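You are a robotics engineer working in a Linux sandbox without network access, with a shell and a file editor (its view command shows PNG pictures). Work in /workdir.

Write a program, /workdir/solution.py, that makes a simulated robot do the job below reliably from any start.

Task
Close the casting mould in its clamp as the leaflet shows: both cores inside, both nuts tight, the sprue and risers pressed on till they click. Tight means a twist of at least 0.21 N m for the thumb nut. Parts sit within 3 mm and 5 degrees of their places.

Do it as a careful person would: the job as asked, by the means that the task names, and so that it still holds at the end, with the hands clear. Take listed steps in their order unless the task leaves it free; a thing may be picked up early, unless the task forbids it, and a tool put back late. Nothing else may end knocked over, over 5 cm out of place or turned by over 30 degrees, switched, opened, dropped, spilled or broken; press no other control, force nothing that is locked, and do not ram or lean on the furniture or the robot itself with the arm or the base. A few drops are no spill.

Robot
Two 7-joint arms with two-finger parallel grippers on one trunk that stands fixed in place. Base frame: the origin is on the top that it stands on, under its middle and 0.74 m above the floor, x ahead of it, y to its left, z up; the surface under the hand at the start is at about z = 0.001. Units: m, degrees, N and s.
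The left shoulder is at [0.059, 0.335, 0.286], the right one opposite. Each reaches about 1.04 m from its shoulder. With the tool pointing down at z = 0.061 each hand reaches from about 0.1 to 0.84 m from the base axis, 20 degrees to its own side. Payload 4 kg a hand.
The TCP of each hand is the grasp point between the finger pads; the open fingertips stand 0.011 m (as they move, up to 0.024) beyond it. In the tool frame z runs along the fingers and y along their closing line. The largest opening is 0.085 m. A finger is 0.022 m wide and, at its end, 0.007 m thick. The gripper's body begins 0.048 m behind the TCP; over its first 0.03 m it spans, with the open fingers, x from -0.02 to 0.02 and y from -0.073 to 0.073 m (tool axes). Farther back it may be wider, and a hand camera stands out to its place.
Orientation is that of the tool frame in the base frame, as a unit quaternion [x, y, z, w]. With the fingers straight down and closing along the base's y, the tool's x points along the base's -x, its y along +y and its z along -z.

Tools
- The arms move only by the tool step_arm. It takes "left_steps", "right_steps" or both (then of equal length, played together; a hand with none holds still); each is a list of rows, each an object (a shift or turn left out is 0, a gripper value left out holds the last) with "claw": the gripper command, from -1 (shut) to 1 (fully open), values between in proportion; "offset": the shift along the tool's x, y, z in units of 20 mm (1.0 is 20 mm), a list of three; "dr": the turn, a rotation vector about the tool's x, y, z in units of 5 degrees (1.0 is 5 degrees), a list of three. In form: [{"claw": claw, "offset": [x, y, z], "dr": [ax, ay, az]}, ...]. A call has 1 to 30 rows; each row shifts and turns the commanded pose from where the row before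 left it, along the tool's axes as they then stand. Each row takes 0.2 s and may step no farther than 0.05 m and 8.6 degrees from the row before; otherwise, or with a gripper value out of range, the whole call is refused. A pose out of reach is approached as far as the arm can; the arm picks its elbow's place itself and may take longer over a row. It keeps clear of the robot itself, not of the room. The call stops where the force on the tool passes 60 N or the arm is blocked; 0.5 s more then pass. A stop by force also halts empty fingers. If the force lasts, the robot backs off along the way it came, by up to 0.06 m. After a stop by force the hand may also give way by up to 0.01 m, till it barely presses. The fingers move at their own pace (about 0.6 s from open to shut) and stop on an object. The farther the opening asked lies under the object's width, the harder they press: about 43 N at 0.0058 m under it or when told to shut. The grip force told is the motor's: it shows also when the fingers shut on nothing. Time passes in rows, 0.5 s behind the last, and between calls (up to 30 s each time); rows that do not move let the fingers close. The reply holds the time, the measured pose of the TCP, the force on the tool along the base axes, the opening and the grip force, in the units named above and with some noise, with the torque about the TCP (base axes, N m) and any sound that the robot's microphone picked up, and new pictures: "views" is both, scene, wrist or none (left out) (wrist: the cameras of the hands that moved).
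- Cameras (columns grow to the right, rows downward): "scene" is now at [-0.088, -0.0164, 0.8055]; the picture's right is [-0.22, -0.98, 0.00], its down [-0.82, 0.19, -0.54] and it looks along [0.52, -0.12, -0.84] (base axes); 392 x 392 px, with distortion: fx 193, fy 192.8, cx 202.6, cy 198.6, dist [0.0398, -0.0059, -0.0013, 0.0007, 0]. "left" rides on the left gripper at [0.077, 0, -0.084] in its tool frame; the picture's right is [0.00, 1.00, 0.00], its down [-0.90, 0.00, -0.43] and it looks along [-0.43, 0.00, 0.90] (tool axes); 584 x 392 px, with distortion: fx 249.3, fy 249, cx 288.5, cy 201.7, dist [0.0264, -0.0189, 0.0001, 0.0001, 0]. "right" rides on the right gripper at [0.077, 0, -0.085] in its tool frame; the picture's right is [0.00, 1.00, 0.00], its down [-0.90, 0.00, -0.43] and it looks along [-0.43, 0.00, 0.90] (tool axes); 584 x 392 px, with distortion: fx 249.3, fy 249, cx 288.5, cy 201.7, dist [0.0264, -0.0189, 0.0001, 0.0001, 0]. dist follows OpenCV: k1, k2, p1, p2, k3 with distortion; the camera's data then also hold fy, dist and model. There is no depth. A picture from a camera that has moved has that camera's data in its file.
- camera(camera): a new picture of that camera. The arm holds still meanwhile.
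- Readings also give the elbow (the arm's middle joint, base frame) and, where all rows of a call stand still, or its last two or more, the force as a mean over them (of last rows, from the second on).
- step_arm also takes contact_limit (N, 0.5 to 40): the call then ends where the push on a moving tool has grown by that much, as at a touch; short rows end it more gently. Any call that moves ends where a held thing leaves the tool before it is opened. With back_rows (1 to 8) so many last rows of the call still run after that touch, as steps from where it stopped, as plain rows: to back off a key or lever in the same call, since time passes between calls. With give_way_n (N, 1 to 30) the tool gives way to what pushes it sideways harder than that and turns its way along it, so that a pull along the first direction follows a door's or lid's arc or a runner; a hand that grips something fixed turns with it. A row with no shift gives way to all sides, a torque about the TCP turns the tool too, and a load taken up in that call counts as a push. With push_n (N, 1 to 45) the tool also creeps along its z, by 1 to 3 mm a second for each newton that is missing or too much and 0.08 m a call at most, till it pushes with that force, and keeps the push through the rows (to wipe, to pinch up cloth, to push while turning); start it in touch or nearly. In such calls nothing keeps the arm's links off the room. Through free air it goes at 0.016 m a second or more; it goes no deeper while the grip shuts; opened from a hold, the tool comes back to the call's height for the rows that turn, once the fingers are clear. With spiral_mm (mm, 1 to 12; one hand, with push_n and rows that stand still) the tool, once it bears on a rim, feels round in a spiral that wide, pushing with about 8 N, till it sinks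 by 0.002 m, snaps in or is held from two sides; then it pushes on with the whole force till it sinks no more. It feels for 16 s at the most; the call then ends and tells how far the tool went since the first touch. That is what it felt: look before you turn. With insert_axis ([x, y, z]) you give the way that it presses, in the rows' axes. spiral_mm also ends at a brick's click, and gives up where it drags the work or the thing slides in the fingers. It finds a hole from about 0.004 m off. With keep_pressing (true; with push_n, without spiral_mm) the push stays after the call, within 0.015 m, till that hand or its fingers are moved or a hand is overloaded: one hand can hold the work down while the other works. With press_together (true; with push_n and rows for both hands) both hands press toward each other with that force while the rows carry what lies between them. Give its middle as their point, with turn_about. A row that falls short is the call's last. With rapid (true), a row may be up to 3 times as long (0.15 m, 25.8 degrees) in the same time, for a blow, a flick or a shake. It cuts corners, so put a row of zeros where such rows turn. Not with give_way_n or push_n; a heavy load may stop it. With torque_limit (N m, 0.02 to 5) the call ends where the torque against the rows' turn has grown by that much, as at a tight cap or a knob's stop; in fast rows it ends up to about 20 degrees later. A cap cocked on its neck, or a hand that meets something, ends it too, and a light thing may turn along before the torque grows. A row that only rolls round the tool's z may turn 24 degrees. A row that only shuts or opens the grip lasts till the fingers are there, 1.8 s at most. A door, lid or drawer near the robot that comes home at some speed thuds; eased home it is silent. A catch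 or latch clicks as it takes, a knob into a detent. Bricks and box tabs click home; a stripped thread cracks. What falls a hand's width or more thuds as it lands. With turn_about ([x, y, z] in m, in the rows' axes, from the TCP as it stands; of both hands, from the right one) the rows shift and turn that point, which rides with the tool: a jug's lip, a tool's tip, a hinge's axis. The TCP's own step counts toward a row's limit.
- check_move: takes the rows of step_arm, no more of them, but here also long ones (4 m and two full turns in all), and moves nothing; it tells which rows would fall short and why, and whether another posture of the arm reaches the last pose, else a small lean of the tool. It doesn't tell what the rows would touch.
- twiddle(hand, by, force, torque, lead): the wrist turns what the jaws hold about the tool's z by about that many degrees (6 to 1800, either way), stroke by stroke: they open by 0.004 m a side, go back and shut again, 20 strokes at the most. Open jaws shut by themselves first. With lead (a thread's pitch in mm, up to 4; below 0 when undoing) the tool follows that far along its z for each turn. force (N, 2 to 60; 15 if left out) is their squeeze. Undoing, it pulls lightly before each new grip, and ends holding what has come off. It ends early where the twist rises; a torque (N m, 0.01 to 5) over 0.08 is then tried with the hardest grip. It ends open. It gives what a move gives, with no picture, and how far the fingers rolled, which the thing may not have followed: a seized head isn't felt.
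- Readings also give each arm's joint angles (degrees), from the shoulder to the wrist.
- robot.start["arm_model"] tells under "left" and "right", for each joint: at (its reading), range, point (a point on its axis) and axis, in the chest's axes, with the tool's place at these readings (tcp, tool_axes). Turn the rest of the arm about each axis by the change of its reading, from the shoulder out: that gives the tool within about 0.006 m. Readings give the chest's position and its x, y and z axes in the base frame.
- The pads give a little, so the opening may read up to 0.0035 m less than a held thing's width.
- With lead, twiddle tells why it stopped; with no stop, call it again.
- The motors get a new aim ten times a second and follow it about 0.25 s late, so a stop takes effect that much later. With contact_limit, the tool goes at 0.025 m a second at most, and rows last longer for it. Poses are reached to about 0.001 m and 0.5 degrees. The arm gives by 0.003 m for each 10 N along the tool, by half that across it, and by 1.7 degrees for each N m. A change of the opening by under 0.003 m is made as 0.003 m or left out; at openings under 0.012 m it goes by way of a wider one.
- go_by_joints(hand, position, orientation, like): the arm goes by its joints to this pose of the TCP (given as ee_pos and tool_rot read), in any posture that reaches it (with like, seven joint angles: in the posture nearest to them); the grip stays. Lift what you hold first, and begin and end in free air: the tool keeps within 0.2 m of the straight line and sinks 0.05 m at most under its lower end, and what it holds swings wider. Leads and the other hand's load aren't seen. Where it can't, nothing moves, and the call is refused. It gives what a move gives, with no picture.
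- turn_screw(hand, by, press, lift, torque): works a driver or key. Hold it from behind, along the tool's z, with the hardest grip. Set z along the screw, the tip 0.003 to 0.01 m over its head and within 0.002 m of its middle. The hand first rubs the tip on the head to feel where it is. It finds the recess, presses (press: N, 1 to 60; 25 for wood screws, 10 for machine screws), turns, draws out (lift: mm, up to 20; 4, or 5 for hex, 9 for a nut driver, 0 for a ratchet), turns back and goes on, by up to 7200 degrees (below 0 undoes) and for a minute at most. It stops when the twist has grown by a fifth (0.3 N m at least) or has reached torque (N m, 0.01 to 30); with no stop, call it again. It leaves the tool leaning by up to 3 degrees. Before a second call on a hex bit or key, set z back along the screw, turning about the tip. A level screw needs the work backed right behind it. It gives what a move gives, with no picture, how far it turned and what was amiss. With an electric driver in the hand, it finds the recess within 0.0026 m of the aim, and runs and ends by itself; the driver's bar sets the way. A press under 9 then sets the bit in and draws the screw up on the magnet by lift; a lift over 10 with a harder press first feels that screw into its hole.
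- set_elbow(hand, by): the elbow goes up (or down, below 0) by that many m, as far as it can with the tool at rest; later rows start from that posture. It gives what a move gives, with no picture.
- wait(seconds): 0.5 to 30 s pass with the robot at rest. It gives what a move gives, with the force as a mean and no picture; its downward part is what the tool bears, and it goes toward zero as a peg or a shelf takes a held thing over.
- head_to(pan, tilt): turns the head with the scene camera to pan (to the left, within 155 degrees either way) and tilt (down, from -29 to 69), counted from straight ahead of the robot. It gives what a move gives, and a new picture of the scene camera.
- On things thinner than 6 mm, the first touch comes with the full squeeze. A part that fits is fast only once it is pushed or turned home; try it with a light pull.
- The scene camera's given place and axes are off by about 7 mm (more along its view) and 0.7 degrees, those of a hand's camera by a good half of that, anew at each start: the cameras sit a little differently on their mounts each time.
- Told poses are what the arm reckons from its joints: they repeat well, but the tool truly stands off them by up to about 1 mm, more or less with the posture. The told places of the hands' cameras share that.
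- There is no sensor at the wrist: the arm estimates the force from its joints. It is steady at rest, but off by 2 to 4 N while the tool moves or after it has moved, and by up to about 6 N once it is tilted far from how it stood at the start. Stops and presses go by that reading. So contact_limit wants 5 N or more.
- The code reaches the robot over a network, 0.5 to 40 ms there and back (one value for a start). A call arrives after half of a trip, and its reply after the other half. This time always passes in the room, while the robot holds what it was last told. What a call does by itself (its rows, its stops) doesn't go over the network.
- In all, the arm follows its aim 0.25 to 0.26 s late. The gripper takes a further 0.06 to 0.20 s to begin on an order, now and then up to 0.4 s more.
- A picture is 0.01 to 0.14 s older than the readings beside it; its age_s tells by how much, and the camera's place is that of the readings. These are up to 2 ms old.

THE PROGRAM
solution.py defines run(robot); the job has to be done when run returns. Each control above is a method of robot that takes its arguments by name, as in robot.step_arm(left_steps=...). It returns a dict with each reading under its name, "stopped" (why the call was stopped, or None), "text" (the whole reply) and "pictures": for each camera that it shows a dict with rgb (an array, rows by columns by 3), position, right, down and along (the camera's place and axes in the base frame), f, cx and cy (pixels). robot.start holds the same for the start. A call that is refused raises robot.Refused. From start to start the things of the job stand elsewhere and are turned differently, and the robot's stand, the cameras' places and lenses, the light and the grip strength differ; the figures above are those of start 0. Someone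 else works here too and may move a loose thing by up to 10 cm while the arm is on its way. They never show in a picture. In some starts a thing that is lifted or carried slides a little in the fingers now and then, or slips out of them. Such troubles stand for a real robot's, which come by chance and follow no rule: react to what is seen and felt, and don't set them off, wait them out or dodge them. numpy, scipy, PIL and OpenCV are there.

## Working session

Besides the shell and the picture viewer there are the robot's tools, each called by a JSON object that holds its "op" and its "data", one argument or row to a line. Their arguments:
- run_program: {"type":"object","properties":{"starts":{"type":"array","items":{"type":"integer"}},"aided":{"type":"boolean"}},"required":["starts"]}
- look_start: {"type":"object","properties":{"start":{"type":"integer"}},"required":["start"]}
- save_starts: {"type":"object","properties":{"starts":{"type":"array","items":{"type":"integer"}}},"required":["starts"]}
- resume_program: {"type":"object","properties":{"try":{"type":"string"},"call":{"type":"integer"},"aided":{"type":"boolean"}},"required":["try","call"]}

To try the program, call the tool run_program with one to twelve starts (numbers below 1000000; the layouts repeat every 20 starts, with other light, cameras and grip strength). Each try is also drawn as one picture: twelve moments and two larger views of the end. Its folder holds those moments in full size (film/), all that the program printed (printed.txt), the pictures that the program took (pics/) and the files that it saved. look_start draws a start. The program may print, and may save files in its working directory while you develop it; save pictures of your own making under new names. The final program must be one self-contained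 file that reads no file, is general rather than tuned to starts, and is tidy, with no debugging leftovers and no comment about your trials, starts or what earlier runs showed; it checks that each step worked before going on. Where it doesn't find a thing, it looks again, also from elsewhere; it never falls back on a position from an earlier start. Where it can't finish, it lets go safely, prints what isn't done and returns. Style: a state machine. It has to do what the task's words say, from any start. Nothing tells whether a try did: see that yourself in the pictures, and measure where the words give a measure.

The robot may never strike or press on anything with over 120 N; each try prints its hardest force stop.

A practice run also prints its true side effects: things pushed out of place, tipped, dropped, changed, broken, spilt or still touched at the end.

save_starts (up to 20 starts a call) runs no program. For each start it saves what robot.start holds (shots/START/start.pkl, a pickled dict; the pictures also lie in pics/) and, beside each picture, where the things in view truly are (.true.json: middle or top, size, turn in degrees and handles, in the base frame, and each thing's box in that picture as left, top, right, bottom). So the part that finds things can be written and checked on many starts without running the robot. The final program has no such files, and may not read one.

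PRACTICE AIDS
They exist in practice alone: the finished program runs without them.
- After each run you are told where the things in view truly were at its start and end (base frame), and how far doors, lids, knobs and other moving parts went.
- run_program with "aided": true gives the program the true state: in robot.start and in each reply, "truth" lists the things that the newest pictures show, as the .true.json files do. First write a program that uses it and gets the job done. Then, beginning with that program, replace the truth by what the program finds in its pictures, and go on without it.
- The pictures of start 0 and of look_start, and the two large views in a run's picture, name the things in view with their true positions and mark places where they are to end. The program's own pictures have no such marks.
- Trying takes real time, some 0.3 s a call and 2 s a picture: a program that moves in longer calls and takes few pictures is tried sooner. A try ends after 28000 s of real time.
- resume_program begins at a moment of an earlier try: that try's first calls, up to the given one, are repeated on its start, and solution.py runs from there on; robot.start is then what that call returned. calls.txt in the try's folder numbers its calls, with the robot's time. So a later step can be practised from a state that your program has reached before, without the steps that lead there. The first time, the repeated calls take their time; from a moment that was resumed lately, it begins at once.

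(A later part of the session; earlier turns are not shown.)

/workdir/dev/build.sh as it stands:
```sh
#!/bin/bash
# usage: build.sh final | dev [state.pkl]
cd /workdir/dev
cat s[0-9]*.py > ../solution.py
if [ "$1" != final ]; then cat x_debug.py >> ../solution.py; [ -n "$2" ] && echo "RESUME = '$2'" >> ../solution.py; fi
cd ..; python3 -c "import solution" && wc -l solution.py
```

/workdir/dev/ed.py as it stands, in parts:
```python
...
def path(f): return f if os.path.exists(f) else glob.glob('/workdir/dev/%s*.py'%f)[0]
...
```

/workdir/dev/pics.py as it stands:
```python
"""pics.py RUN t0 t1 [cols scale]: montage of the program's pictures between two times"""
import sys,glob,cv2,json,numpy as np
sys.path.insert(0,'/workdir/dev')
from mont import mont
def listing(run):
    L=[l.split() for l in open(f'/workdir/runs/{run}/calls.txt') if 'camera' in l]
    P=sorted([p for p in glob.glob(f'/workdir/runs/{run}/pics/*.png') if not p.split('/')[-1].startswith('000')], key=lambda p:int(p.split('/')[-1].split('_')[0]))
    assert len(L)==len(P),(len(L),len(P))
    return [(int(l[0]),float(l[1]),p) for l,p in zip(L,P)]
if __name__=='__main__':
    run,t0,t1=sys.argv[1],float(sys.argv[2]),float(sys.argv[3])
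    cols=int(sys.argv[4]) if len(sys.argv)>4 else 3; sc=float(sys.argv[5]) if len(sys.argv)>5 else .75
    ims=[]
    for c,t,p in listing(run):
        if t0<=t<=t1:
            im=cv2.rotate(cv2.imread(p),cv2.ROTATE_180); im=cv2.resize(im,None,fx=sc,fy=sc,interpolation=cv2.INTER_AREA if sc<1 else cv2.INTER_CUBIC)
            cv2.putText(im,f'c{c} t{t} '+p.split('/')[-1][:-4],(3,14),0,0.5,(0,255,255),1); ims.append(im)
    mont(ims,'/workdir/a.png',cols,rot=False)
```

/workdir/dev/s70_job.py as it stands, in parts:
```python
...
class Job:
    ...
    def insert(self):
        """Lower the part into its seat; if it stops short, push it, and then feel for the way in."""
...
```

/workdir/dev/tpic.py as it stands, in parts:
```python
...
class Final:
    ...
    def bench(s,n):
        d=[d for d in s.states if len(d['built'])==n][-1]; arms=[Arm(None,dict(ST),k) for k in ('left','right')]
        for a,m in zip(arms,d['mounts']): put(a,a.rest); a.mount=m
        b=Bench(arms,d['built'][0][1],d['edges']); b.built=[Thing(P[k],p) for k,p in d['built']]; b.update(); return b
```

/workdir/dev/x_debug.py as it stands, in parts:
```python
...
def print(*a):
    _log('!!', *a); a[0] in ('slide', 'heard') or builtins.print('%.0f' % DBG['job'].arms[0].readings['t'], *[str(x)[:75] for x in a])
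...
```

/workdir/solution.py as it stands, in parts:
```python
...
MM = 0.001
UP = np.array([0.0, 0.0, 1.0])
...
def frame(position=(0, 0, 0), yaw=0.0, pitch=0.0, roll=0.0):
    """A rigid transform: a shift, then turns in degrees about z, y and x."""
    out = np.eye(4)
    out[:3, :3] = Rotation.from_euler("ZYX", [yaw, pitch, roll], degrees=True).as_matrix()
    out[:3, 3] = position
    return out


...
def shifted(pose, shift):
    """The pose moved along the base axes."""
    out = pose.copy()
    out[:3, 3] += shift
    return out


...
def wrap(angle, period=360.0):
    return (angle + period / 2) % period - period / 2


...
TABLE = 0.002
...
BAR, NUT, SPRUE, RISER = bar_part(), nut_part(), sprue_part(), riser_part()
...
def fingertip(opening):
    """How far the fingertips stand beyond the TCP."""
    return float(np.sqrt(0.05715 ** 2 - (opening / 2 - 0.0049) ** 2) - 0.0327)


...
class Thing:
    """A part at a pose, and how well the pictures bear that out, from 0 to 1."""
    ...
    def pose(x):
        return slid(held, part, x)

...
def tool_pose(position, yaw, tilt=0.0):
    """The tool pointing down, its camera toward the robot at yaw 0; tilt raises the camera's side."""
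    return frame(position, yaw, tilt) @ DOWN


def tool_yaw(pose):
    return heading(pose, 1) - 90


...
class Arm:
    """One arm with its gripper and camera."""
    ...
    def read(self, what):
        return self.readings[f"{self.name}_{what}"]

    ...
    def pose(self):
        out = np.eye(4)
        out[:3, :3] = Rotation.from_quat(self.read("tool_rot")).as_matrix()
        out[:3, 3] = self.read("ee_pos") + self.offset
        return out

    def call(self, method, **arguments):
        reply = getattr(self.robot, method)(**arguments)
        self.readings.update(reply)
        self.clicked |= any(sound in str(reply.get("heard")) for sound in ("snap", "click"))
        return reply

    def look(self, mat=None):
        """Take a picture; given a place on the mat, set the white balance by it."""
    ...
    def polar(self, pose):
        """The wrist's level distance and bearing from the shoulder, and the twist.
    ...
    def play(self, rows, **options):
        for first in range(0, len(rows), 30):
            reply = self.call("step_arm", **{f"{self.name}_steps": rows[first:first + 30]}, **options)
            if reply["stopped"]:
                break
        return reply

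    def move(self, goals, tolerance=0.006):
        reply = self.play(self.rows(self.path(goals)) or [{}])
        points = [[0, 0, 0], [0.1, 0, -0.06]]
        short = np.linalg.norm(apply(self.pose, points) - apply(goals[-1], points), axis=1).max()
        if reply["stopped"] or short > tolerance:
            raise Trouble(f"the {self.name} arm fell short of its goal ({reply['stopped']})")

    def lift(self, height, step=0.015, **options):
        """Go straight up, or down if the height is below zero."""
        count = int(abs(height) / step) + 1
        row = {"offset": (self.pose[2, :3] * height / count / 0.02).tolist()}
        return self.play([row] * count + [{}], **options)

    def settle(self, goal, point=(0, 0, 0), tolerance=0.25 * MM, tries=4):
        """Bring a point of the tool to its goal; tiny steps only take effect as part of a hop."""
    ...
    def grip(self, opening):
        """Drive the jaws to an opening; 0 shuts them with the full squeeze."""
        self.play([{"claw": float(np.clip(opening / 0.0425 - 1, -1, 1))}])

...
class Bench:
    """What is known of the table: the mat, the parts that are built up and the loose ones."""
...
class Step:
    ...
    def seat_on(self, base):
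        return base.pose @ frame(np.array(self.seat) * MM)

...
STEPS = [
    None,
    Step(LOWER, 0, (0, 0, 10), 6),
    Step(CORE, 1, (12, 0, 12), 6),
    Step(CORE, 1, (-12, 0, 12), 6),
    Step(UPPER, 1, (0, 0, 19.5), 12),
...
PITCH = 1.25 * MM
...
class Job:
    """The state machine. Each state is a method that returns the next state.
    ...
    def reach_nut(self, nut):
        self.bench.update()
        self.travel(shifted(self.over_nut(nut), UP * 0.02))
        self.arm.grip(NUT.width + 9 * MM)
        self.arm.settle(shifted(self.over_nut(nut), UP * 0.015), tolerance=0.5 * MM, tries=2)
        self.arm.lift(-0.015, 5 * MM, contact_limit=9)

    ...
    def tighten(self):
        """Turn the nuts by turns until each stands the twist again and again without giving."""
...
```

View /workdir/a.png

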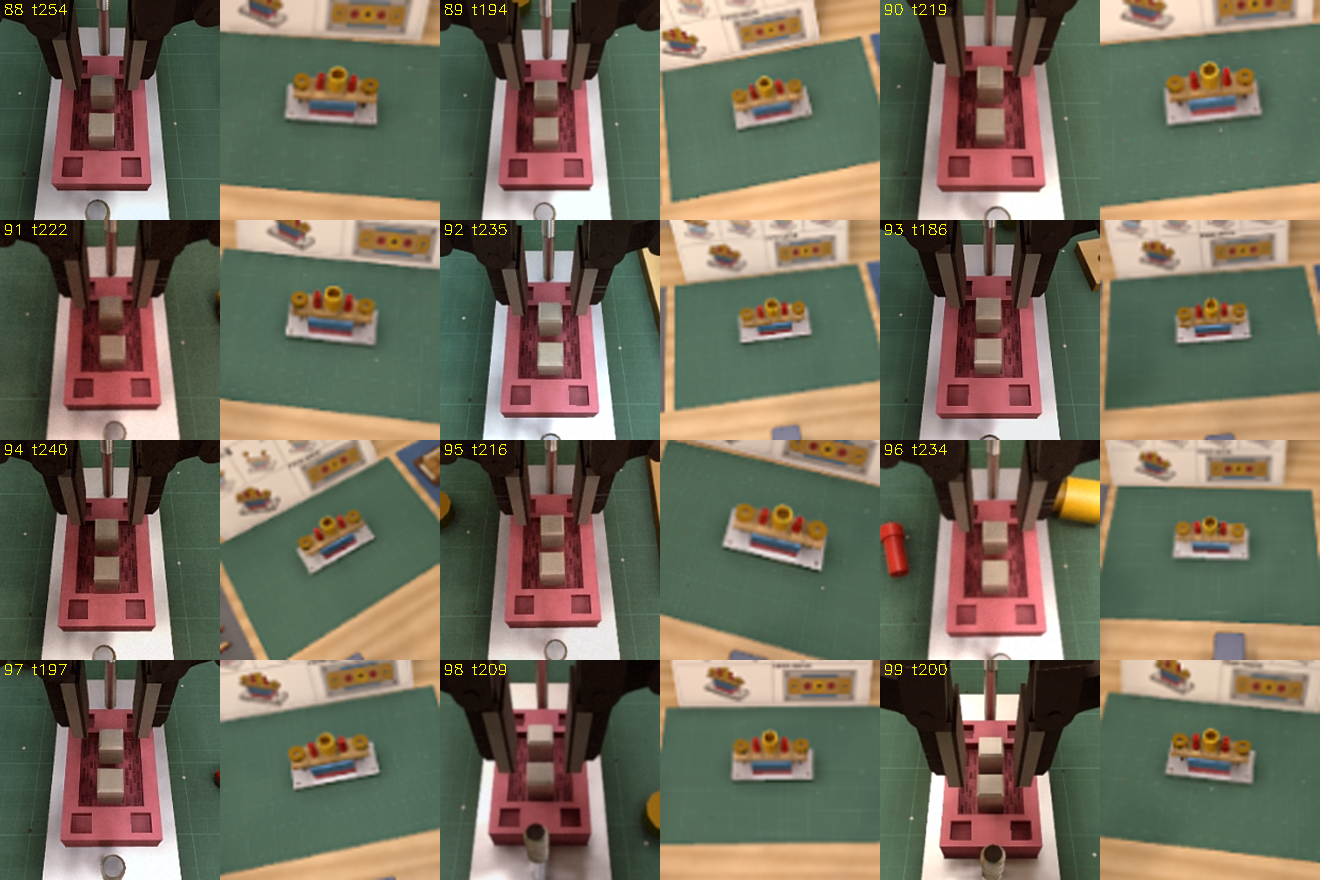

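```bash
cd /workdir; cat dev/x_torque.py; for s in 88 92 95 96 98; do tail -1 runs/045_start$s/calls.txt; done; ls runs | tail -30 | tr '\n' ' '
```

```text
def run(robot):
    j = DBG['job'] = Job(robot); _restore(j, RESUME); a = j.arm; data = []
    def yaws():
        a.look(); return [t['yaw'] for t in a.readings['truth'] if 'nut' in t['name']]
    for k, nut in enumerate(j.nuts):
        j.reach_nut(nut); a.play([{'dr': [0, 0, 3]}] * 9); y = yaws()
        a.grip(0); a.play([{'dr': [0, 0, -3]}] * 9); a.grip(NUT.width + 9 * MM); print('undone', y, yaws()); a.play([{'dr': [0, 0, 3]}] * 6)
        for tq in (0.1, 0.21, 0.21, 0.3, 0.45, 0.7):
            r = a.call('twiddle', hand=a.name, by=360, torque=tq, lead=1.25)
            print(tq, k, yaws(), [l[:300] for l in r['text'].split('\n') if not l.startswith(('left_', 'right_', 'chest', 'head', 't:', 'truth')) and 'joints allow' not in l])
        a.grip(NUT.width + 9 * MM); a.lift(0.025)
593 1027.2 s step_arm
626 1058.8 s step_arm
593 1001.0 s step_arm
626 1094.9 s step_arm
594 1028.3 s step_arm
041_start72 041_start73 041_start74 041_start75 042_start73 043_start73 044_start76 044_start77 044_start78 044_start79 044_start80 044_start81 044_start82 044_start83 044_start84 044_start85 044_start86 044_start87 045_start88 045_start89 045_start90 045_start91 045_start92 045_start93 045_start94 045_start95 045_start96 045_start97 045_start98 045_start99 
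```

```bash
cd /workdir; cmp solution.py bak/solution_045.py && echo same; cat > dev/x_probe.py <<'E'


def run(robot):
    readings = dict(robot.start)
    readings.setdefault("arm_model", None)
    arms = [Arm(robot, readings, n) for n in ("left", "right")]
    a = arms[0]
    def nuts():
        return sorted([t for t in readings["truth"] if "nut" in t["name"]], key=lambda t: t["centre"][1])
    a.move([tool_pose([0.3, 0, 0.3], 180)], tolerance=0.05); a.look()
    for k, t in enumerate(nuts()):
        c = np.array(t["centre"])
        z = c[2] - 0.008 + NUT.tips + MM + fingertip(NUT.width)
        yaw = min((90, 270), key=lambda y: abs(a.polar(tool_pose(c, y))[2] - 200))
        p = tool_pose([c[0], c[1], z], yaw + 12)
        a.grip(NUT.width + 9 * MM)
        a.move([shifted(a.pose, UP * max(0, 0.17 - a.pose[2, 3])), shifted(p, UP * 0.07)], tolerance=0.02)
        a.settle(shifted(p, UP * 0.04)); a.lift(-0.04, 5 * MM, contact_limit=9)
        def yawof():
            a.look(); return min(nuts(), key=lambda t: np.linalg.norm(np.array(t["centre"]) - c))["yaw"]
        y0 = yawof(); a.grip(0); a.play([{}] * 3); t0 = a.read("ft_torque")[2]; out = [(0, round(wrap(yawof() - y0), 1))]
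        for i in range(14):
            a.play([{"dr": [0, 0, 0.3]}, {}, {}]); tq = a.read("ft_torque")[2] - t0
            out.append((round(tq, 2), round(wrap(yawof() - y0), 1)))
            if abs(tq) > 0.45: break
        print("nut", k, "grip", a.read("finger_force"), "(twist, true turn):", [(float(x), float(y)) for x, y in out])
        a.grip(NUT.width + 9 * MM); a.lift(0.06)
E
cat dev/s[0-9]*.py dev/x_probe.py > solution.py; python3 -c "import solution"
```

```text
same
```

{"op": "resume_program", "data": {
  "try": "045_start92",
  "call": 626,
  "aided": true
}}

```text
start 92: the program ran to its end; ended at 1104 s after 40 calls; force stops 0; side effects: none; picture: runs/046_start92/film.png
truly, at the start (base frame, m): lower mould half middle [0.448, -0.005, 0.014], turned -78.0 degrees; window core middle [0.424, 0.124, 0.014], turned -48.0 degrees; window core middle [0.379, 0.137, 0.014], turned 42.0 degrees; upper mould half middle [0.288, 0.153, 0.016], turned 19.0 degrees; clamp bar middle [0.243, -0.077, 0.011], turned 93.0 degrees; thumb nut middle [0.182, -0.14, 0.01], turned 36.0 degrees; vent riser middle [0.261, 0.055, 0.009], turned -128.0 degrees; thumb nut middle [0.384, -0.222, 0.01], turned -77.0 degrees; vent riser middle [0.312, -0.172, 0.009], turned 174.0 degrees; pouring sprue middle [0.427, -0.141, 0.017], turned -166.0 degrees; mould leaflet middle [0.598, -0.007, 0.133], turned -90.0 degrees; loft floor middle [0.393, -0.346, 0.019], turned -87.0 degrees; sluice gate middle [0.298, -0.326, 0.022], turned -94.0 degrees; short stone wall middle [0.228, -0.301, 0.026], turned 0.0 degrees; model coal wagon middle [0.368, 0.325, 0.016], turned -94.0 degrees; short stone wall middle [0.228, -0.351, 0.026], turned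 0.0 degrees
truly, at the end (base frame, m): lower mould half middle [0.338, -0.005, 0.024], turned -90.0 degrees; upper mould half middle [0.338, -0.005, 0.046], turned 90.0 degrees; clamp bar middle [0.337, -0.004, 0.069], turned 90.0 degrees; thumb nut middle [0.338, -0.063, 0.078], turned -13.0 degrees; vent riser middle [0.337, 0.023, 0.087], turned -113.0 degrees; thumb nut middle [0.338, 0.053, 0.078], turned -150.0 degrees; vent riser middle [0.337, -0.031, 0.087], turned -115.0 degrees; pouring sprue middle [0.337, -0.004, 0.09], turned -59.0 degrees; mould leaflet middle [0.598, -0.007, 0.133], turned -90.0 degrees; model coal wagon middle [0.368, 0.325, 0.016], turned -94.0 degrees; model poplar tree middle [0.333, -0.461, 0.039], turned -85.0 degrees; model railway signal middle [0.443, 0.349, 0.028], turned -90.0 degrees; long brick parapet middle [0.3, 0.37, 0.011], turned -90.0 degrees; long brick parapet middle [0.258, 0.37, 0.011], turned -89.0 degrees; stone window wall middle [0.248, -0.441, 0.026], turned -92.0 degrees; scenic mill base middle [0.323, -0.631, 0.027], turned -90.0 degrees
nut 0 grip 36.7 (twist, true turn): [(0.0, 0.0), (0.25, 0.0), (0.52, 0.0)]
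nut 1 grip 37.4 (twist, true turn): [(0.0, 0.0), (0.06, 0.0), (0.07, 0.0), (0.44, 0.0), (0.74, 0.0)]
```

{"op": "resume_program", "data": {
  "try": "045_start95",
  "call": 593,
  "aided": true
}}

```text
start 95: the program ran to its end; ended at 1053 s after 52 calls; force stops 0; side effects: none; picture: runs/047_start95/film.png
truly, at the start (base frame, m): lower mould half middle [0.118, 0.209, 0.014], turned 8.0 degrees; window core middle [0.33, -0.14, 0.014], turned -92.0 degrees; window core middle [0.363, 0.19, 0.014], turned -148.0 degrees; upper mould half middle [0.265, 0.159, 0.016], turned 131.0 degrees; clamp bar middle [0.19, -0.057, 0.011], turned -93.0 degrees; thumb nut middle [0.281, -0.172, 0.01], turned -55.0 degrees; vent riser middle [0.189, 0.078, 0.009], turned -75.0 degrees; thumb nut middle [0.374, -0.05, 0.01], turned 133.0 degrees; vent riser middle [0.215, -0.192, 0.009], turned -3.0 degrees; pouring sprue middle [0.39, 0.107, 0.017], turned -54.0 degrees; mould leaflet middle [0.549, 0.036, 0.133], turned -91.0 degrees; model coal wagon middle [0.318, 0.325, 0.016], turned -94.0 degrees; model railway signal middle [0.393, 0.349, 0.028], turned -90.0 degrees; model steam engine middle [0.318, 0.425, 0.022], turned -85.0 degrees; model lamp post middle [0.393, 0.435, 0.027], turned -90.0 degrees; long brick parapet middle [0.25, 0.37, 0.011], turned -90.0 degrees
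truly, at the end (base frame, m): lower mould half middle [0.288, -0.005, 0.024], turned 90.0 degrees; upper mould half middle [0.288, -0.005, 0.046], turned 90.0 degrees; clamp bar middle [0.287, -0.005, 0.069], turned -90.0 degrees; thumb nut middle [0.288, -0.063, 0.078], turned -115.0 degrees; vent riser middle [0.287, -0.032, 0.087], turned 112.0 degrees; thumb nut middle [0.288, 0.053, 0.078], turned 78.0 degrees; vent riser middle [0.287, 0.022, 0.087], turned -49.0 degrees; pouring sprue middle [0.287, -0.005, 0.09], turned 85.0 degrees; mould leaflet middle [0.549, 0.036, 0.133], turned -91.0 degrees; model coal wagon middle [0.318, 0.325, 0.016], turned -94.0 degrees; model poplar tree middle [0.283, -0.461, 0.039], turned -85.0 degrees; model railway signal middle [0.393, 0.349, 0.028], turned -90.0 degrees; long brick parapet middle [0.25, 0.37, 0.011], turned -90.0 degrees; long brick parapet middle [0.208, 0.37, 0.011], turned -89.0 degrees; scenic mill base middle [0.273, -0.631, 0.027], turned -90.0 degrees; watermill leaflet middle [0.542, -0.631, 0.133], turned -90.0 degrees
nut 0 grip 43.9 (twist, true turn): [(0.0, 0.0), (0.22, 0.0), (0.08, 0.0), (-0.02, 0.0), (0.08, 0.0), (-0.07, 0.0), (-0.1, 0.0), (-0.03, 0.0), (0.06, 0.0), (0.26, 1.0), (0.39, 0.0), (0.63, 0.0)]
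nut 1 grip 44.0 (twist, true turn): [(0.0, 0.0), (0.43, 0.0), (0.66, 0.0)]
```

{"op": "resume_program", "data": {
  "try": "045_start98",
  "call": 594,
  "aided": true
}}

```text
start 98: the program ran to its end; ended at 1085 s after 61 calls; force stops 0; side effects: none; picture: runs/048_start98/film.png
truly, at the start (base frame, m): lower mould half middle [0.417, 0.163, 0.014], turned 180.0 degrees; window core middle [0.51, 0.029, 0.014], turned -63.0 degrees; window core middle [0.51, -0.086, 0.014], turned 132.0 degrees; upper mould half middle [0.479, 0.251, 0.016], turned 157.0 degrees; clamp bar middle [0.217, -0.079, 0.011], turned -23.0 degrees; thumb nut middle [0.234, 0.15, 0.01], turned -121.0 degrees; vent riser middle [0.278, 0.081, 0.009], turned -13.0 degrees; thumb nut middle [0.462, 0.026, 0.01], turned 42.0 degrees; vent riser middle [0.516, 0.172, 0.009], turned -125.0 degrees; pouring sprue middle [0.354, -0.157, 0.017], turned 60.0 degrees; sluice gate middle [0.348, -0.276, 0.022], turned -94.0 degrees; loft floor middle [0.443, -0.296, 0.019], turned -87.0 degrees; model railway signal middle [0.493, 0.399, 0.028], turned -90.0 degrees; short stone wall middle [0.278, -0.251, 0.026], turned 0.0 degrees; model coal wagon middle [0.418, 0.375, 0.016], turned -94.0 degrees; model lamp post middle [0.493, 0.485, 0.027], turned -90.0 degrees
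truly, at the end (base frame, m): lower mould half middle [0.388, 0.045, 0.024], turned -90.0 degrees; upper mould half middle [0.387, 0.045, 0.046], turned 90.0 degrees; clamp bar middle [0.388, 0.046, 0.069], turned -90.0 degrees; thumb nut middle [0.388, -0.013, 0.078], turned 168.0 degrees; vent riser middle [0.388, 0.019, 0.087], turned 22.0 degrees; thumb nut middle [0.388, 0.103, 0.078], turned -33.0 degrees; vent riser middle [0.388, 0.073, 0.087], turned 65.0 degrees; pouring sprue middle [0.388, 0.046, 0.09], turned -14.0 degrees; mould leaflet middle [0.642, 0.045, 0.133], turned -90.0 degrees; model coal wagon middle [0.418, 0.375, 0.016], turned -94.0 degrees; long brick parapet middle [0.35, 0.42, 0.011], turned -90.0 degrees; long brick parapet middle [0.308, 0.42, 0.011], turned -89.0 degrees; scenic mill base middle [0.373, -0.581, 0.027], turned -90.0 degrees; millstone middle [0.253, -0.511, 0.008], turned -90.0 degrees; model poplar tree middle [0.383, -0.411, 0.039], turned -85.0 degrees; stone window wall middle [0.298, -0.391, 0.026], turned -92.0 degrees
nut 0 grip 49.1 (twist, true turn): [(0.0, 0.0), (0.17, -3.0), (0.24, -6.0), (-0.08, -7.0), (0.47, -8.0)]
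nut 1 grip 48.8 (twist, true turn): [(0.0, 0.0), (0.13, 0.0), (-0.01, -1.0), (0.18, -1.0), (0.11, -1.0), (0.14, -1.0), (0.22, -1.0), (0.15, -1.0), (0.0, -1.0), (-0.13, -1.0), (-0.12, -1.0), (-0.07, -1.0), (-0.23, -1.0), (-0.18, -1.0), (-0.22, 0.0)]
```

```bash
cd /workdir; dev/build.sh final; cmp solution.py bak/solution_045.py && echo restored
```

```text
1964 solution.py
restored
```

```bash
cd /workdir; cmp solution.py bak/solution_045.py && echo final-in-place; cat > dev/x_probe.py <<'E'


def run(robot):
    readings = dict(robot.start)
    arms = [Arm(robot, readings, n) for n in ("left", "right")]
    a = arms[0]
    def nuts():
        return sorted([t for t in readings["truth"] if "nut" in t["name"]], key=lambda t: t["centre"][1])
    a.move([tool_pose([0.3, 0, 0.3], 180)], tolerance=0.05); a.look()
    for k, t in enumerate(nuts()):
        c = np.array(t["centre"])
        z = c[2] - 0.008 + NUT.tips + MM + fingertip(NUT.width)
        yaw = min((90, 270), key=lambda y: abs(a.polar(tool_pose(c, y))[2] - 200))
        a.grip(NUT.width + 9 * MM)
        p = tool_pose([c[0], c[1], z], yaw + wrap(t["yaw"] - yaw - 5, 30) + 5)
        a.move([shifted(a.pose, UP * max(0, 0.17 - a.pose[2, 3])), shifted(p, UP * 0.07)], tolerance=0.02)
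        a.settle(shifted(p, UP * 0.04)); a.lift(-0.04, 5 * MM, contact_limit=9)
        def yawof():
            a.look(); return min(nuts(), key=lambda t: np.linalg.norm(np.array(t["centre"]) - c))["yaw"]
        a.play([{"dr": [0, 0, 0.2]}, {}, {}, {}]); t0 = a.read("ft_torque")[2]
        y0 = yawof(); h0 = tool_yaw(a.pose); a.grip(0); a.play([{}] * 3)
        def row():
            return "%.2f/%.0f/%.1f" % (a.read("ft_torque")[2] - t0, wrap(yawof() - y0), wrap(tool_yaw(a.pose) - h0))
        out = [row()]; op = a.read("opening")
        for i in range(16):
            a.play([{"dr": [0, 0, 0.2]}, {}, {}]); tq = a.read("ft_torque")[2] - t0
            out.append(row())
            if abs(tq) > 0.7 or abs(wrap(yawof() - y0)) > 9: break
        print("nut", k, "yaw", y0, "base %.2f" % t0, "grip", a.read("finger_force"), "opening", op, a.read("opening"), "twist/nut/hand:", " ".join(out))
        a.grip(NUT.width + 9 * MM); a.lift(0.06)
E
cat dev/s[0-9]*.py dev/x_probe.py > solution.py; python3 -c "import solution"
```

```text
final-in-place
```

{"op": "resume_program", "data": {
  "try": "045_start98",
  "call": 594,
  "aided": true
}}

```text
start 98: the program ran to its end; ended at 1110 s after 125 calls; force stops 0; side effects: none; picture: runs/049_start98/film.png
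truly, at the start (base frame, m): lower mould half middle [0.417, 0.163, 0.014], turned 180.0 degrees; window core middle [0.51, 0.029, 0.014], turned -63.0 degrees; window core middle [0.51, -0.086, 0.014], turned 132.0 degrees; upper mould half middle [0.479, 0.251, 0.016], turned 157.0 degrees; clamp bar middle [0.217, -0.079, 0.011], turned -23.0 degrees; thumb nut middle [0.234, 0.15, 0.01], turned -121.0 degrees; vent riser middle [0.278, 0.081, 0.009], turned -13.0 degrees; thumb nut middle [0.462, 0.026, 0.01], turned 42.0 degrees; vent riser middle [0.516, 0.172, 0.009], turned -125.0 degrees; pouring sprue middle [0.354, -0.157, 0.017], turned 60.0 degrees; sluice gate middle [0.348, -0.276, 0.022], turned -94.0 degrees; loft floor middle [0.443, -0.296, 0.019], turned -87.0 degrees; model railway signal middle [0.493, 0.399, 0.028], turned -90.0 degrees; short stone wall middle [0.278, -0.251, 0.026], turned 0.0 degrees; model coal wagon middle [0.418, 0.375, 0.016], turned -94.0 degrees; model lamp post middle [0.493, 0.485, 0.027], turned -90.0 degrees
truly, at the end (base frame, m): lower mould half middle [0.388, 0.045, 0.024], turned -90.0 degrees; upper mould half middle [0.387, 0.045, 0.046], turned 90.0 degrees; clamp bar middle [0.388, 0.046, 0.069], turned -90.0 degrees; thumb nut middle [0.388, -0.013, 0.078], turned -179.0 degrees; vent riser middle [0.388, 0.019, 0.087], turned 22.0 degrees; thumb nut middle [0.388, 0.103, 0.078], turned -42.0 degrees; vent riser middle [0.388, 0.073, 0.087], turned 65.0 degrees; pouring sprue middle [0.388, 0.046, 0.09], turned -14.0 degrees; mould leaflet middle [0.642, 0.045, 0.133], turned -90.0 degrees; model coal wagon middle [0.418, 0.375, 0.016], turned -94.0 degrees; model railway signal middle [0.493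, 0.399, 0.028], turned -90.0 degrees; long brick parapet middle [0.35, 0.42, 0.011], turned -90.0 degrees; long brick parapet middle [0.308, 0.42, 0.011], turned -89.0 degrees; scenic mill base middle [0.373, -0.581, 0.027], turned -90.0 degrees; millstone middle [0.253, -0.511, 0.008], turned -90.0 degrees; model poplar tree middle [0.383, -0.411, 0.039], turned -85.0 degrees
nut 0 yaw 175.0 base 0.00 grip 48.3 opening 0.0288 0.0268 twist/nut/hand: -0.37/0/0.1 0.03/0/-0.8 0.32/-1/-1.9 -0.07/-1/-2.8 0.27/-1/-3.8 0.25/-1/-4.7 0.41/-1/-5.9 0.06/-1/-6.8 0.07/-1/-7.9 0.11/-1/-9.0 0.16/-1/-10.0 0.06/-1/-11.2 0.10/-1/-12.0 -0.07/0/-13.2 0.07/0/-14.4 -0.10/0/-15.5 -0.11/4/-16.2
nut 1 yaw -35.0 base 0.02 grip 49.1 opening 0.0268 0.0272 twist/nut/hand: -0.01/3/-0.3 0.17/3/-1.2 0.21/3/-2.0 0.01/3/-2.8 0.05/1/-4.2 0.19/1/-5.0 0.31/0/-5.9 0.32/-1/-6.8 0.30/-2/-7.7 0.37/-2/-8.3 0.70/-2/-9.3 0.12/-4/-11.2 0.45/-4/-11.4 0.42/-5/-12.6 0.21/-6/-13.6 0.32/-7/-14.5 0.47/-7/-15.0
```

```bash
cd /workdir; dev/build.sh final; cmp solution.py bak/solution_045.py && echo restored
```

```text
1964 solution.py
restored
```

```bash
cd /workdir; grep -l "undone" runs/*/printed.txt runs/*/log.txt 2>/dev/null; for f in $(grep -l "undone" runs/*/printed.txt runs/*/log.txt 2>/dev/null | head -3); do echo $f; grep -v "^ *[0-9.]* *$" $f | cut -c1-260 | head -40; done; python3 - <<'E'
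import sys; sys.path.insert(0,'/workdir/dev')
from pics import listing
print([(c,t) for c,t,p in listing('045_start98') if t>450])
E
```

```text
runs/021_start10/printed.txt
runs/023_start10/printed.txt
runs/021_start10/log.txt
runs/023_start10/log.txt
runs/021_start10/printed.txt
633 yaw [26.0, -115.0]
636 gripped [26.0, -115.0] 0.0269
638 undone [115.0, -115.0]
666 9 -60 [0.01, -0.07, -0.29] [87.0, -113.0] 0.0269
693 19 -30 [0.0, -0.09, -0.11] [58.0, -111.0] 0.0269
720 29 -1 [0.32, 0.38, 0.3] [34.0, -110.0] 0.0277
748 39 30 [-0.1, -0.24, -0.44] [30.0, -109.0] 0.0285
776 49 59 [0.61, -0.04, 0.01] [19.0, -108.0] 0.0281
803 59 90 [-0.11, -0.07, -0.11] [18.0, -107.0] 0.0281
831 69 119 [0.36, 0.21, -0.06] [13.0, -106.0] 0.0289
860 79 149 [0.07, -0.01, -0.12] [13.0, -105.0] 0.0269
889 yaw [2.0, -104.0]
891 gripped [2.0, -104.0] 0.0285
893 undone [2.0, -29.0]
921 9 -61 [0.05, 0.05, -0.01] [3.0, -57.0] 0.0269
949 19 -31 [0.68, 0.52, 0.3] [4.0, -86.0] 0.0273
977 29 -1 [0.43, 0.11, -0.05] [4.0, -101.0] 0.0289
1005 39 30 [-0.12, -0.21, -0.31] [7.0, -111.0] 0.0281
1032 49 59 [0.55, -0.02, 0.13] [9.0, -130.0] 0.0273
1060 59 90 [0.05, 0.07, -0.36] [9.0, -134.0] 0.0289
1088 69 119 [0.62, 0.55, 0.37] [10.0, -141.0] 0.0277
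1115 79 150 [-0.2, -0.21, -0.35] [11.0, -141.0] 0.0281
runs/023_start10/printed.txt
641 undone [26.0, -115.0] [160.0, -115.0]
655 0.1 0 [152.0, -115.0] ['fingers rolled: 2.0', 'strokes: 2', 'stopped: the twist at the wrist rose to the torque asked for']
670 0.21 0 [110.0, -114.0] ['fingers rolled: 51.0', 'strokes: 2', 'stopped: the twist at the wrist rose to the torque asked for']
683 0.21 0 [91.0, -114.0] ['fingers rolled: 12.0', 'strokes: 2', 'stopped: the twist at the wrist rose to the torque asked for']
695 0.3 0 [83.0, -113.0] ['fingers rolled: 2.0', 'strokes: 2', 'stopped: the twist at the wrist rose to the torque asked for']
707 0.45 0 [64.0, -113.0] ['fingers rolled: 11.0', 'strokes: 2', 'stopped: the twist at the wrist rose to the torque asked for']
718 0.7 0 [58.0, -112.0] ['fingers rolled: 1.0', 'strokes: 2', 'stopped: the twist at the wrist rose to the torque asked for']
736 undone [58.0, -112.0] [58.0, 18.0]
752 0.1 1 [58.0, -22.0] ['fingers rolled: 27.0', 'strokes: 2', 'stopped: the twist at the wrist rose to the torque asked for']
768 0.21 1 [59.0, -81.0] ['fingers rolled: 71.0', 'strokes: 3', 'stopped: the twist at the wrist rose to the torque asked for']
779 0.21 1 [59.0, -85.0] ['fingers rolled: 0.0', 'strokes: 2', 'stopped: the twist at the wrist rose to the torque asked for']
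790 0.3 1 [60.0, -86.0] ['fingers rolled: 2.0', 'strokes: 2', 'stopped: the twist at the wrist rose to the torque asked for']
802 0.45 1 [60.0, -91.0] ['fingers rolled: 1.0', 'strokes: 2', 'stopped: the twist at the wrist rose to the torque asked for']
814 0.7 1 [61.0, -104.0] ['fingers rolled: 1.0', 'strokes: 2', 'stopped: the twist at the wrist rose to the torque asked for']
runs/021_start10/log.txt
 633.3       {'contact_limit': 9} [387.2 52.6 102.0] y-85.8 l180.0 F [-0.9, 0.1, -0.9] T [-0.06, 0.0, -0.17] op 0.0367 0.1  
 633.3 !! yaw [26.0, -115.0]
 636.2 !! gripped [26.0, -115.0] 0.0269
 638.0 !! undone [115.0, -115.0]
 665.5 !! 9 -60 [0.01, -0.07, -0.29] [87.0, -113.0] 0.0269
 693.0 !! 19 -30 [0.0, -0.09, -0.11] [58.0, -111.0] 0.0269
 720.5 !! 29 -1 [0.32, 0.38, 0.3] [34.0, -110.0] 0.0277
 748.1 !! 39 30 [-0.1, -0.24, -0.44] [30.0, -109.0] 0.0285
 775.5 !! 49 59 [0.61, -0.04, 0.01] [19.0, -108.0] 0.0281
 803.1 !! 59 90 [-0.11, -0.07, -0.11] [18.0, -107.0] 0.0281
 830.6 !! 69 119 [0.36, 0.21, -0.06] [13.0, -106.0] 0.0289
 860.3 !! 79 149 [0.07, -0.01, -0.12] [13.0, -105.0] 0.0269
 888.7       {'contact_limit': 9} [389.2 -62.8 103.2] y-95.4 l179.7 F [-0.8, 0.6, 1.8] T [0.03, -0.13, -0.18] op 0.0371 0.0  
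 888.7 !! yaw [2.0, -104.0]
 891.4 !! gripped [2.0, -104.0] 0.0285
 893.1 !! undone [2.0, -29.0]
 920.6 !! 9 -61 [0.05, 0.05, -0.01] [3.0, -57.0] 0.0269
 949.0 !! 19 -31 [0.68, 0.52, 0.3] [4.0, -86.0] 0.0273
 977.2 !! 29 -1 [0.43, 0.11, -0.05] [4.0, -101.0] 0.0289
1004.8 !! 39 30 [-0.12, -0.21, -0.31] [7.0, -111.0] 0.0281
1032.3 !! 49 59 [0.55, -0.02, 0.13] [9.0, -130.0] 0.0273
1059.8 !! 59 90 [0.05, 0.07, -0.36] [9.0, -134.0] 0.0289
1087.6 !! 69 119 [0.62, 0.55, 0.37] [10.0, -141.0] 0.0277
1115.1 !! 79 150 [-0.2, -0.21, -0.35] [11.0, -141.0] 0.0281
[(292, 548.2), (299, 555.8), (346, 656.8), (404, 743.1), (408, 750.8), (412, 757.1), (415, 760.3), (418, 766.6), (426, 783.1), (430, 789.2), (433, 793.0), (436, 799.8), (443, 808.7), (447, 813.8), (452, 820.2), (455, 824.0), (470, 842.8), (476, 859.8), (480, 866.1), (485, 871.6), (488, 877.7), (495, 888.3), (499, 893.3), (502, 896.3), (505, 901.5), (525, 928.2), (529, 936.6), (533, 941.7), (536, 944.7), (539, 948.7), (547, 957.8), (551, 962.9), (555, 967.2), (559, 975.7), (567, 988.0), (571, 993.0), (575, 997.4), (578, 1002.5)]
```

```bash
cd /workdir; for s in 76 81 87; do echo == $s; awk '/tighten/{f=1} /survey/{if(f)exit} f' runs/044_start$s/log.txt | grep -E "torque_limit" | sed -E 's/ F \[[^]]*\]//; s/stopped in row/row/; s/\(.*hand\)//' | cut -c1-200; done
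```

```text
== 76
 587.5       {'torque_limit': 0.5} [287.6 102.9 102.9] y135.2 l179.9 T [-0.3, 0.18, 0.01] op 0.0283 51.1  
 603.0       {'torque_limit': 0.5} [287.7 -12.9 102.9] y123.9 l180.0 T [-0.1, -0.24, -0.16] op 0.0269 50.7  
 619.1       {'torque_limit': 0.5} [287.9 102.9 103.0] y135.5 l180.0 T [-0.34, 0.1, 0.39] op 0.0283 50.7  
 632.8       {'torque_limit': 0.5} [287.6 -12.8 102.5] y161.6 l179.7 T [-0.29, -0.38, -0.14] op 0.0269 50.7  row 11 : the torque grew by the amount asked
 635.8       {'torque_limit': 0.5} [287.6 -12.8 102.4] y160.4 l179.7 T [-0.33, -0.12, -0.3] op 0.0269 50.8  row 2 : the torque grew by the amount asked
 651.7       {'torque_limit': 0.5} [287.5 103.0 102.2] y151.8 l179.8 T [-0.2, -0.12, 0.34] op 0.0273 50.5  row 14 : the torque grew by the amount asked
 655.8       {'torque_limit': 0.5} [287.7 103.1 102.2] y150.8 l179.8 T [0.01, -0.24, 0.27] op 0.0273 50.1  row 2 : the torque grew by the amount asked
 667.7       {'torque_limit': 0.5} [287.4 -13.2 102.9] y-112.0 l179.6 T [-0.26, 0.16, -0.56] op 0.0269 50.4  row 3 : the torque grew by the amount asked
 670.7       {'torque_limit': 0.5} [287.5 -13.0 102.9] y-113.8 l179.8 T [-0.02, 0.18, -0.14] op 0.0269 51.4  row 3 : the torque grew by the amount asked
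== 81
 640.7       {'torque_limit': 0.40005} [287.8 152.6 103.1] y-114.9 l179.9 T [-0.06, 0.18, -0.03] op 0.0268 37.7  
 655.1       {'torque_limit': 0.40005} [288.3 37.1 103.1] y-121.1 l179.6 T [0.0, 0.02, 0.09] op 0.0268 37.3  
 670.7       {'torque_limit': 0.3969} [288.1 152.6 102.8] y-114.7 l179.7 T [0.11, 0.09, 0.08] op 0.0268 38.2  
 684.8       {'torque_limit': 0.38955000000000006} [288.0 37.5 103.0] y-76.0 l179.8 T [-0.05, -0.07, 0.0] op 0.0271 37.3  row 11 : the torque grew by the amount asked
 688.6       {'torque_limit': 0.40215} [288.1 36.8 102.8] y-100.0 l180.0 T [0.15, 0.08, -0.24] op 0.0268 38.0  row 7 : the torque grew by the amount asked
 701.1       {'torque_limit': 0.3969} [287.8 152.9 102.7] y18.1 l179.7 T [-0.03, 0.0, 0.05] op 0.0271 37.2  row 2 : the torque grew by the amount asked
 703.9       {'torque_limit': 0.39585000000000004} [287.9 153.0 102.8] y17.6 l179.7 T [0.22, -0.16, 0.05] op 0.0271 38.4  row 2 : the torque grew by the amount asked
 716.1       {'torque_limit': 0.39375000000000004} [287.9 37.2 102.8] y-68.8 l179.9 T [-0.05, -0.06, 0.0] op 0.0268 38.1  row 10 : the torque grew by the amount asked
 719.4       {'torque_limit': 0.39585000000000004} [287.9 37.4 102.9] y-69.0 l179.9 T [0.09, -0.18, 0.17] op 0.0268 37.7  row 2 : the torque grew by the amount asked
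 731.6       {'torque_limit': 0.39585000000000004} [287.8 153.0 102.7] y18.1 l179.8 T [-0.08, -0.08, -0.27] op 0.0268 37.2  row 2 : the torque grew by the amount asked
 734.7       {'torque_limit': 0.39585000000000004} [287.7 153.0 102.6] y16.8 l179.8 T [-0.13, -0.13, -0.07] op 0.0268 37.1  row 2 : the torque grew by the amount asked
== 87
 570.1       {'torque_limit': 0.5} [337.5 -47.9 102.7] y-134.6 l179.7 T [0.18, 0.41, 0.09] op 0.0268 49.6  
 585.6       {'torque_limit': 0.5} [338.2 -163.1 102.9] y-149.1 l179.5 T [0.33, 0.16, 0.02] op 0.0268 49.3  
 600.7       {'torque_limit': 0.5} [337.8 -46.7 102.5] y-81.2 l180.0 T [0.05, 0.13, 0.26] op 0.0272 49.8  row 10 : the torque grew by the amount asked
 604.9       {'torque_limit': 0.5} [338.1 -46.7 102.2] y-110.0 l180.0 T [0.15, 0.11, -0.1] op 0.0268 49.8  row 7 : the torque grew by the amount asked
 619.0       {'torque_limit': 0.5} [338.1 -163.6 102.4] y-105.5 l179.6 T [0.07, 0.29, -0.01] op 0.0268 50.3  row 11 : the torque grew by the amount asked
 623.6       {'torque_limit': 0.5} [337.9 -163.5 102.1] y-145.0 l179.4 T [0.14, 0.31, -0.08] op 0.0268 50.1  row 11 : the torque grew by the amount asked
 638.5       {'torque_limit': 0.5} [337.8 -46.7 103.1] y-98.4 l179.7 T [0.13, 0.47, 0.31] op 0.0272 49.6  row 12 : the torque grew by the amount asked
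 641.6       {'torque_limit': 0.5} [337.9 -46.3 103.4] y-98.5 l179.6 T [0.05, 0.09, 0.29] op 0.0272 49.4  row 2 : the torque grew by the amount asked
 654.1       {'torque_limit': 0.5} [337.5 -163.2 102.5] y-37.4 l180.0 T [0.16, 0.24, 0.06] op 0.028 49.7  row 4 : the torque grew by the amount asked
 657.2       {'torque_limit': 0.5} [337.2 -162.6 102.5] y-37.6 l180.0 T [-0.01, 0.42, 0.0] op 0.028 49.5  row 2 : the torque grew by the amount asked
 666.5       {'torque_limit': 0.5} [337.5 -47.2 103.0] y-9.4 l179.7 T [0.1, 0.33, 0.08] op 0.0272 49.8  row 3 : the torque grew by the amount asked
 669.5       {'torque_limit': 0.5} [337.5 -47.2 103.0] y-11.6 l179.8 T [0.2, 0.27, 0.17] op 0.0276 49.5  row 3 : the torque grew by the amount asked
```

```bash
cd /workdir; cat > dev/x_probe2.py <<'E'


def run(robot):
    readings = dict(robot.start)
    a = Arm(robot, readings, "left")
    a.move([shifted(a.pose, UP * max(0, 0.3 - a.pose[2, 3])), tool_pose([0.3, 0, 0.3], 180)], tolerance=0.05)
    out = []
    for i in range(9):
        a.look()
        out.append((round(readings["t"]), [t["yaw"] for t in sorted([t for t in readings["truth"] if "nut" in t["name"]], key=lambda t: t["centre"][1])]))
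        a.call("wait", seconds=30)
    print(out)
E
cat dev/s[0-9]*.py dev/x_probe2.py > solution.py; python3 -c "import solution"
```

```text
(no output)
```

{"op": "resume_program", "data": {
  "try": "045_start98",
  "call": 594,
  "aided": true
}}

```text
start 98: the program ran to its end; ended at 1309 s after 19 calls; force stops 0; side effects: none; picture: runs/050_start98/film.png
truly, at the start (base frame, m): lower mould half middle [0.417, 0.163, 0.014], turned 180.0 degrees; window core middle [0.51, 0.029, 0.014], turned -63.0 degrees; window core middle [0.51, -0.086, 0.014], turned 132.0 degrees; upper mould half middle [0.479, 0.251, 0.016], turned 157.0 degrees; clamp bar middle [0.217, -0.079, 0.011], turned -23.0 degrees; thumb nut middle [0.234, 0.15, 0.01], turned -121.0 degrees; vent riser middle [0.278, 0.081, 0.009], turned -13.0 degrees; thumb nut middle [0.462, 0.026, 0.01], turned 42.0 degrees; vent riser middle [0.516, 0.172, 0.009], turned -125.0 degrees; pouring sprue middle [0.354, -0.157, 0.017], turned 60.0 degrees; sluice gate middle [0.348, -0.276, 0.022], turned -94.0 degrees; loft floor middle [0.443, -0.296, 0.019], turned -87.0 degrees; model railway signal middle [0.493, 0.399, 0.028], turned -90.0 degrees; short stone wall middle [0.278, -0.251, 0.026], turned 0.0 degrees; model coal wagon middle [0.418, 0.375, 0.016], turned -94.0 degrees; model lamp post middle [0.493, 0.485, 0.027], turned -90.0 degrees
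truly, at the end (base frame, m): lower mould half middle [0.388, 0.045, 0.024], turned -90.0 degrees; upper mould half middle [0.387, 0.045, 0.046], turned 90.0 degrees; clamp bar middle [0.388, 0.046, 0.069], turned -90.0 degrees; thumb nut middle [0.388, -0.013, 0.078], turned 175.0 degrees; vent riser middle [0.388, 0.019, 0.087], turned 22.0 degrees; thumb nut middle [0.388, 0.103, 0.078], turned -37.0 degrees; vent riser middle [0.388, 0.073, 0.087], turned 65.0 degrees; pouring sprue middle [0.388, 0.046, 0.09], turned -14.0 degrees; scenic mill base middle [0.373, -0.581, 0.027], turned -90.0 degrees; millstone middle [0.253, -0.511, 0.008], turned -90.0 degrees; model poplar tree middle [0.383, -0.411, 0.039], turned -85.0 degrees; short stone wall middle [0.278, -0.251, 0.026], turned 0.0 degrees; stone window wall middle [0.298, -0.391, 0.026], turned -92.0 degrees; stone door wall middle [0.248, -0.391, 0.026], turned -88.0 degrees; sluice gate middle [0.348, -0.276, 0.022], turned -94.0 degrees; mould leaflet middle [0.642, 0.045, 0.133], turned -90.0 degrees
[(1034, [175.0, -37.0]), (1065, [175.0, -37.0]), (1095, [175.0, -37.0]), (1126, [175.0, -37.0]), (1156, [175.0, -37.0]), (1187, [175.0, -37.0]), (1218, [175.0, -37.0]), (1248, [175.0, -37.0]), (1279, [175.0, -37.0])]
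```

{"op": "resume_program", "data": {
  "try": "045_start98",
  "call": 346,
  "aided": true
}}

```text
start 98: the program crashed; ended at 661 s after 1 calls; force stops 0; side effects: none; picture: runs/051_start98/film.png
truly, at the start (base frame, m): lower mould half middle [0.417, 0.163, 0.014], turned 180.0 degrees; window core middle [0.51, 0.029, 0.014], turned -63.0 degrees; window core middle [0.51, -0.086, 0.014], turned 132.0 degrees; upper mould half middle [0.479, 0.251, 0.016], turned 157.0 degrees; clamp bar middle [0.217, -0.079, 0.011], turned -23.0 degrees; thumb nut middle [0.234, 0.15, 0.01], turned -121.0 degrees; vent riser middle [0.278, 0.081, 0.009], turned -13.0 degrees; thumb nut middle [0.462, 0.026, 0.01], turned 42.0 degrees; vent riser middle [0.516, 0.172, 0.009], turned -125.0 degrees; pouring sprue middle [0.354, -0.157, 0.017], turned 60.0 degrees; sluice gate middle [0.348, -0.276, 0.022], turned -94.0 degrees; loft floor middle [0.443, -0.296, 0.019], turned -87.0 degrees; model railway signal middle [0.493, 0.399, 0.028], turned -90.0 degrees; short stone wall middle [0.278, -0.251, 0.026], turned 0.0 degrees; model coal wagon middle [0.418, 0.375, 0.016], turned -94.0 degrees; model lamp post middle [0.493, 0.485, 0.027], turned -90.0 degrees
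truly, at the end (base frame, m): lower mould half middle [0.388, 0.045, 0.024], turned -90.0 degrees; window core middle [0.388, 0.033, 0.036], turned 0.0 degrees; window core middle [0.388, 0.057, 0.036], turned 90.0 degrees; upper mould half middle [0.388, 0.045, 0.046], turned 90.0 degrees; clamp bar middle [0.388, 0.046, 0.069], turned -90.0 degrees; thumb nut middle [0.388, -0.013, 0.079], turned 67.0 degrees; vent riser middle [0.278, 0.081, 0.009], turned -13.0 degrees; thumb nut middle [0.388, 0.103, 0.079], turned -150.0 degrees; vent riser middle [0.516, 0.172, 0.009], turned -125.0 degrees; pouring sprue middle [0.354, -0.157, 0.017], turned 60.0 degrees; mould leaflet middle [0.642, 0.045, 0.133], turned -90.0 degrees; model coal wagon middle [0.418, 0.375, 0.016], turned -94.0 degrees; model railway signal middle [0.493, 0.399, 0.028], turned -90.0 degrees; long brick parapet middle [0.35, 0.42, 0.011], turned -90.0 degrees; long brick parapet middle [0.308, 0.42, 0.011], turned -89.0 degrees; railway track middle [0.253, 0.425, 0.008], turned -91.0 degrees
Traceback (most recent call last):
  File "solution.py", line 1970, in run
    a.move([shifted(a.pose, UP * max(0, 0.3 - a.pose[2, 3])), tool_pose([0.3, 0, 0.3], 180)], tolerance=0.05)
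    ~~~~~~^^^^^^^^^^^^^^^^^^^^^^^^^^^^^^^^^^^^^^^^^^^^^^^^^^^^^^^^^^^^^^^^^^^^^^^^^^^^^^^^^^^^^^^^^^^^^^^^^^^
  File "solution.py", line 1025, in move
    raise Trouble(f"the {self.name} arm fell short of its goal ({reply['stopped']})")
<run_path>.Trouble: the left arm fell short of its goal (None)
```

```bash
cd /workdir; dev/build.sh final; cmp solution.py bak/solution_045.py && echo restored
```

```text
1964 solution.py
restored
```

```bash
cd /workdir; cat > dev/x_probe3.py <<'E'


def setup(robot, x, y):
    j = Job(robot)
    j.bench = Bench(j.arms, frame([x, y, TABLE], 90), np.array([-0.2, 0.16, -0.28, 0.28]))
    for step in STEPS[1:8]:
        j.bench.built.append(Thing(step.part, step.seat_on(j.bench.built[step.base])))
    j.arm = min(j.arms, key=lambda a: np.linalg.norm(a.pose[:2, 3] - [x, y]))
    j.calibrated = True
    return j


def true_yaw(j, nut):
    j.arm.look()
    ts = [t for t in j.arm.readings["truth"] if "nut" in t["name"]]
    t = min(ts, key=lambda t: np.linalg.norm(np.array(t["centre"]) - nut.middle))
    return t["yaw"]


def curve(j, nut, sign, blocks, per=10):
    """mean twist over blocks of degrees, jaws on the flats"""
    a = j.arm
    j.reach_nut(nut)
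    a.play([{"dr": [0, 0, 4]}] * (5 if sign < 0 else 1))
    y0 = true_yaw(j, nut)
    a.play([{"dr": [0, 0, -wrap(y0 - tool_yaw(a.pose), 30) / 10]}] * 2)
    base = []
    for i in range(6):
        a.play([{"dr": [0, 0, 0.2 * (1, -1)[i % 2]]}]); base.append(a.read("ft_torque")[2])
    a.grip(0); out = ["start %.0f base %.2f sd %.2f op %.4f F %.0f grip-turn %.0f" % (y0, np.mean(base), np.std(base), a.read("opening"), a.read("finger_force"), wrap(true_yaw(j, nut) - y0))]
    h0 = tool_yaw(a.pose)
    for b in range(blocks):
        tq = []
        for i in range(per):
            a.play([{"dr": [0, 0, 0.2 * sign], "offset": [0, 0, sign * PITCH / 360 / 0.02]}]); tq.append(a.read("ft_torque")[2] - np.mean(base))
        out.append("[hand %.0f nut %.0f T %.2f sd %.2f]" % (wrap(tool_yaw(a.pose) - h0), wrap(true_yaw(j, nut) - y0), np.mean(tq), np.std(tq)))
    a.grip(NUT.width + 9 * MM); a.lift(0.025)
    print("sign", sign, " ".join(out))


def run(robot):
    j = setup(robot, 0.388, 0.045)
    for n in j.nuts: n.pose[2, 3] += 1.1 * MM
    j.arm.lift(0.025)
    j.tighten()
    print("after tighten", [true_yaw(j, n) for n in j.nuts])
    curve(j, j.nuts[0], 1, 3)
    curve(j, j.nuts[0], -1, 14)
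    curve(j, j.nuts[1], -1, 8)
E
cat dev/s[0-9]*.py dev/x_probe3.py > solution.py; python3 -c "import solution"
```

```text
(no output)
```

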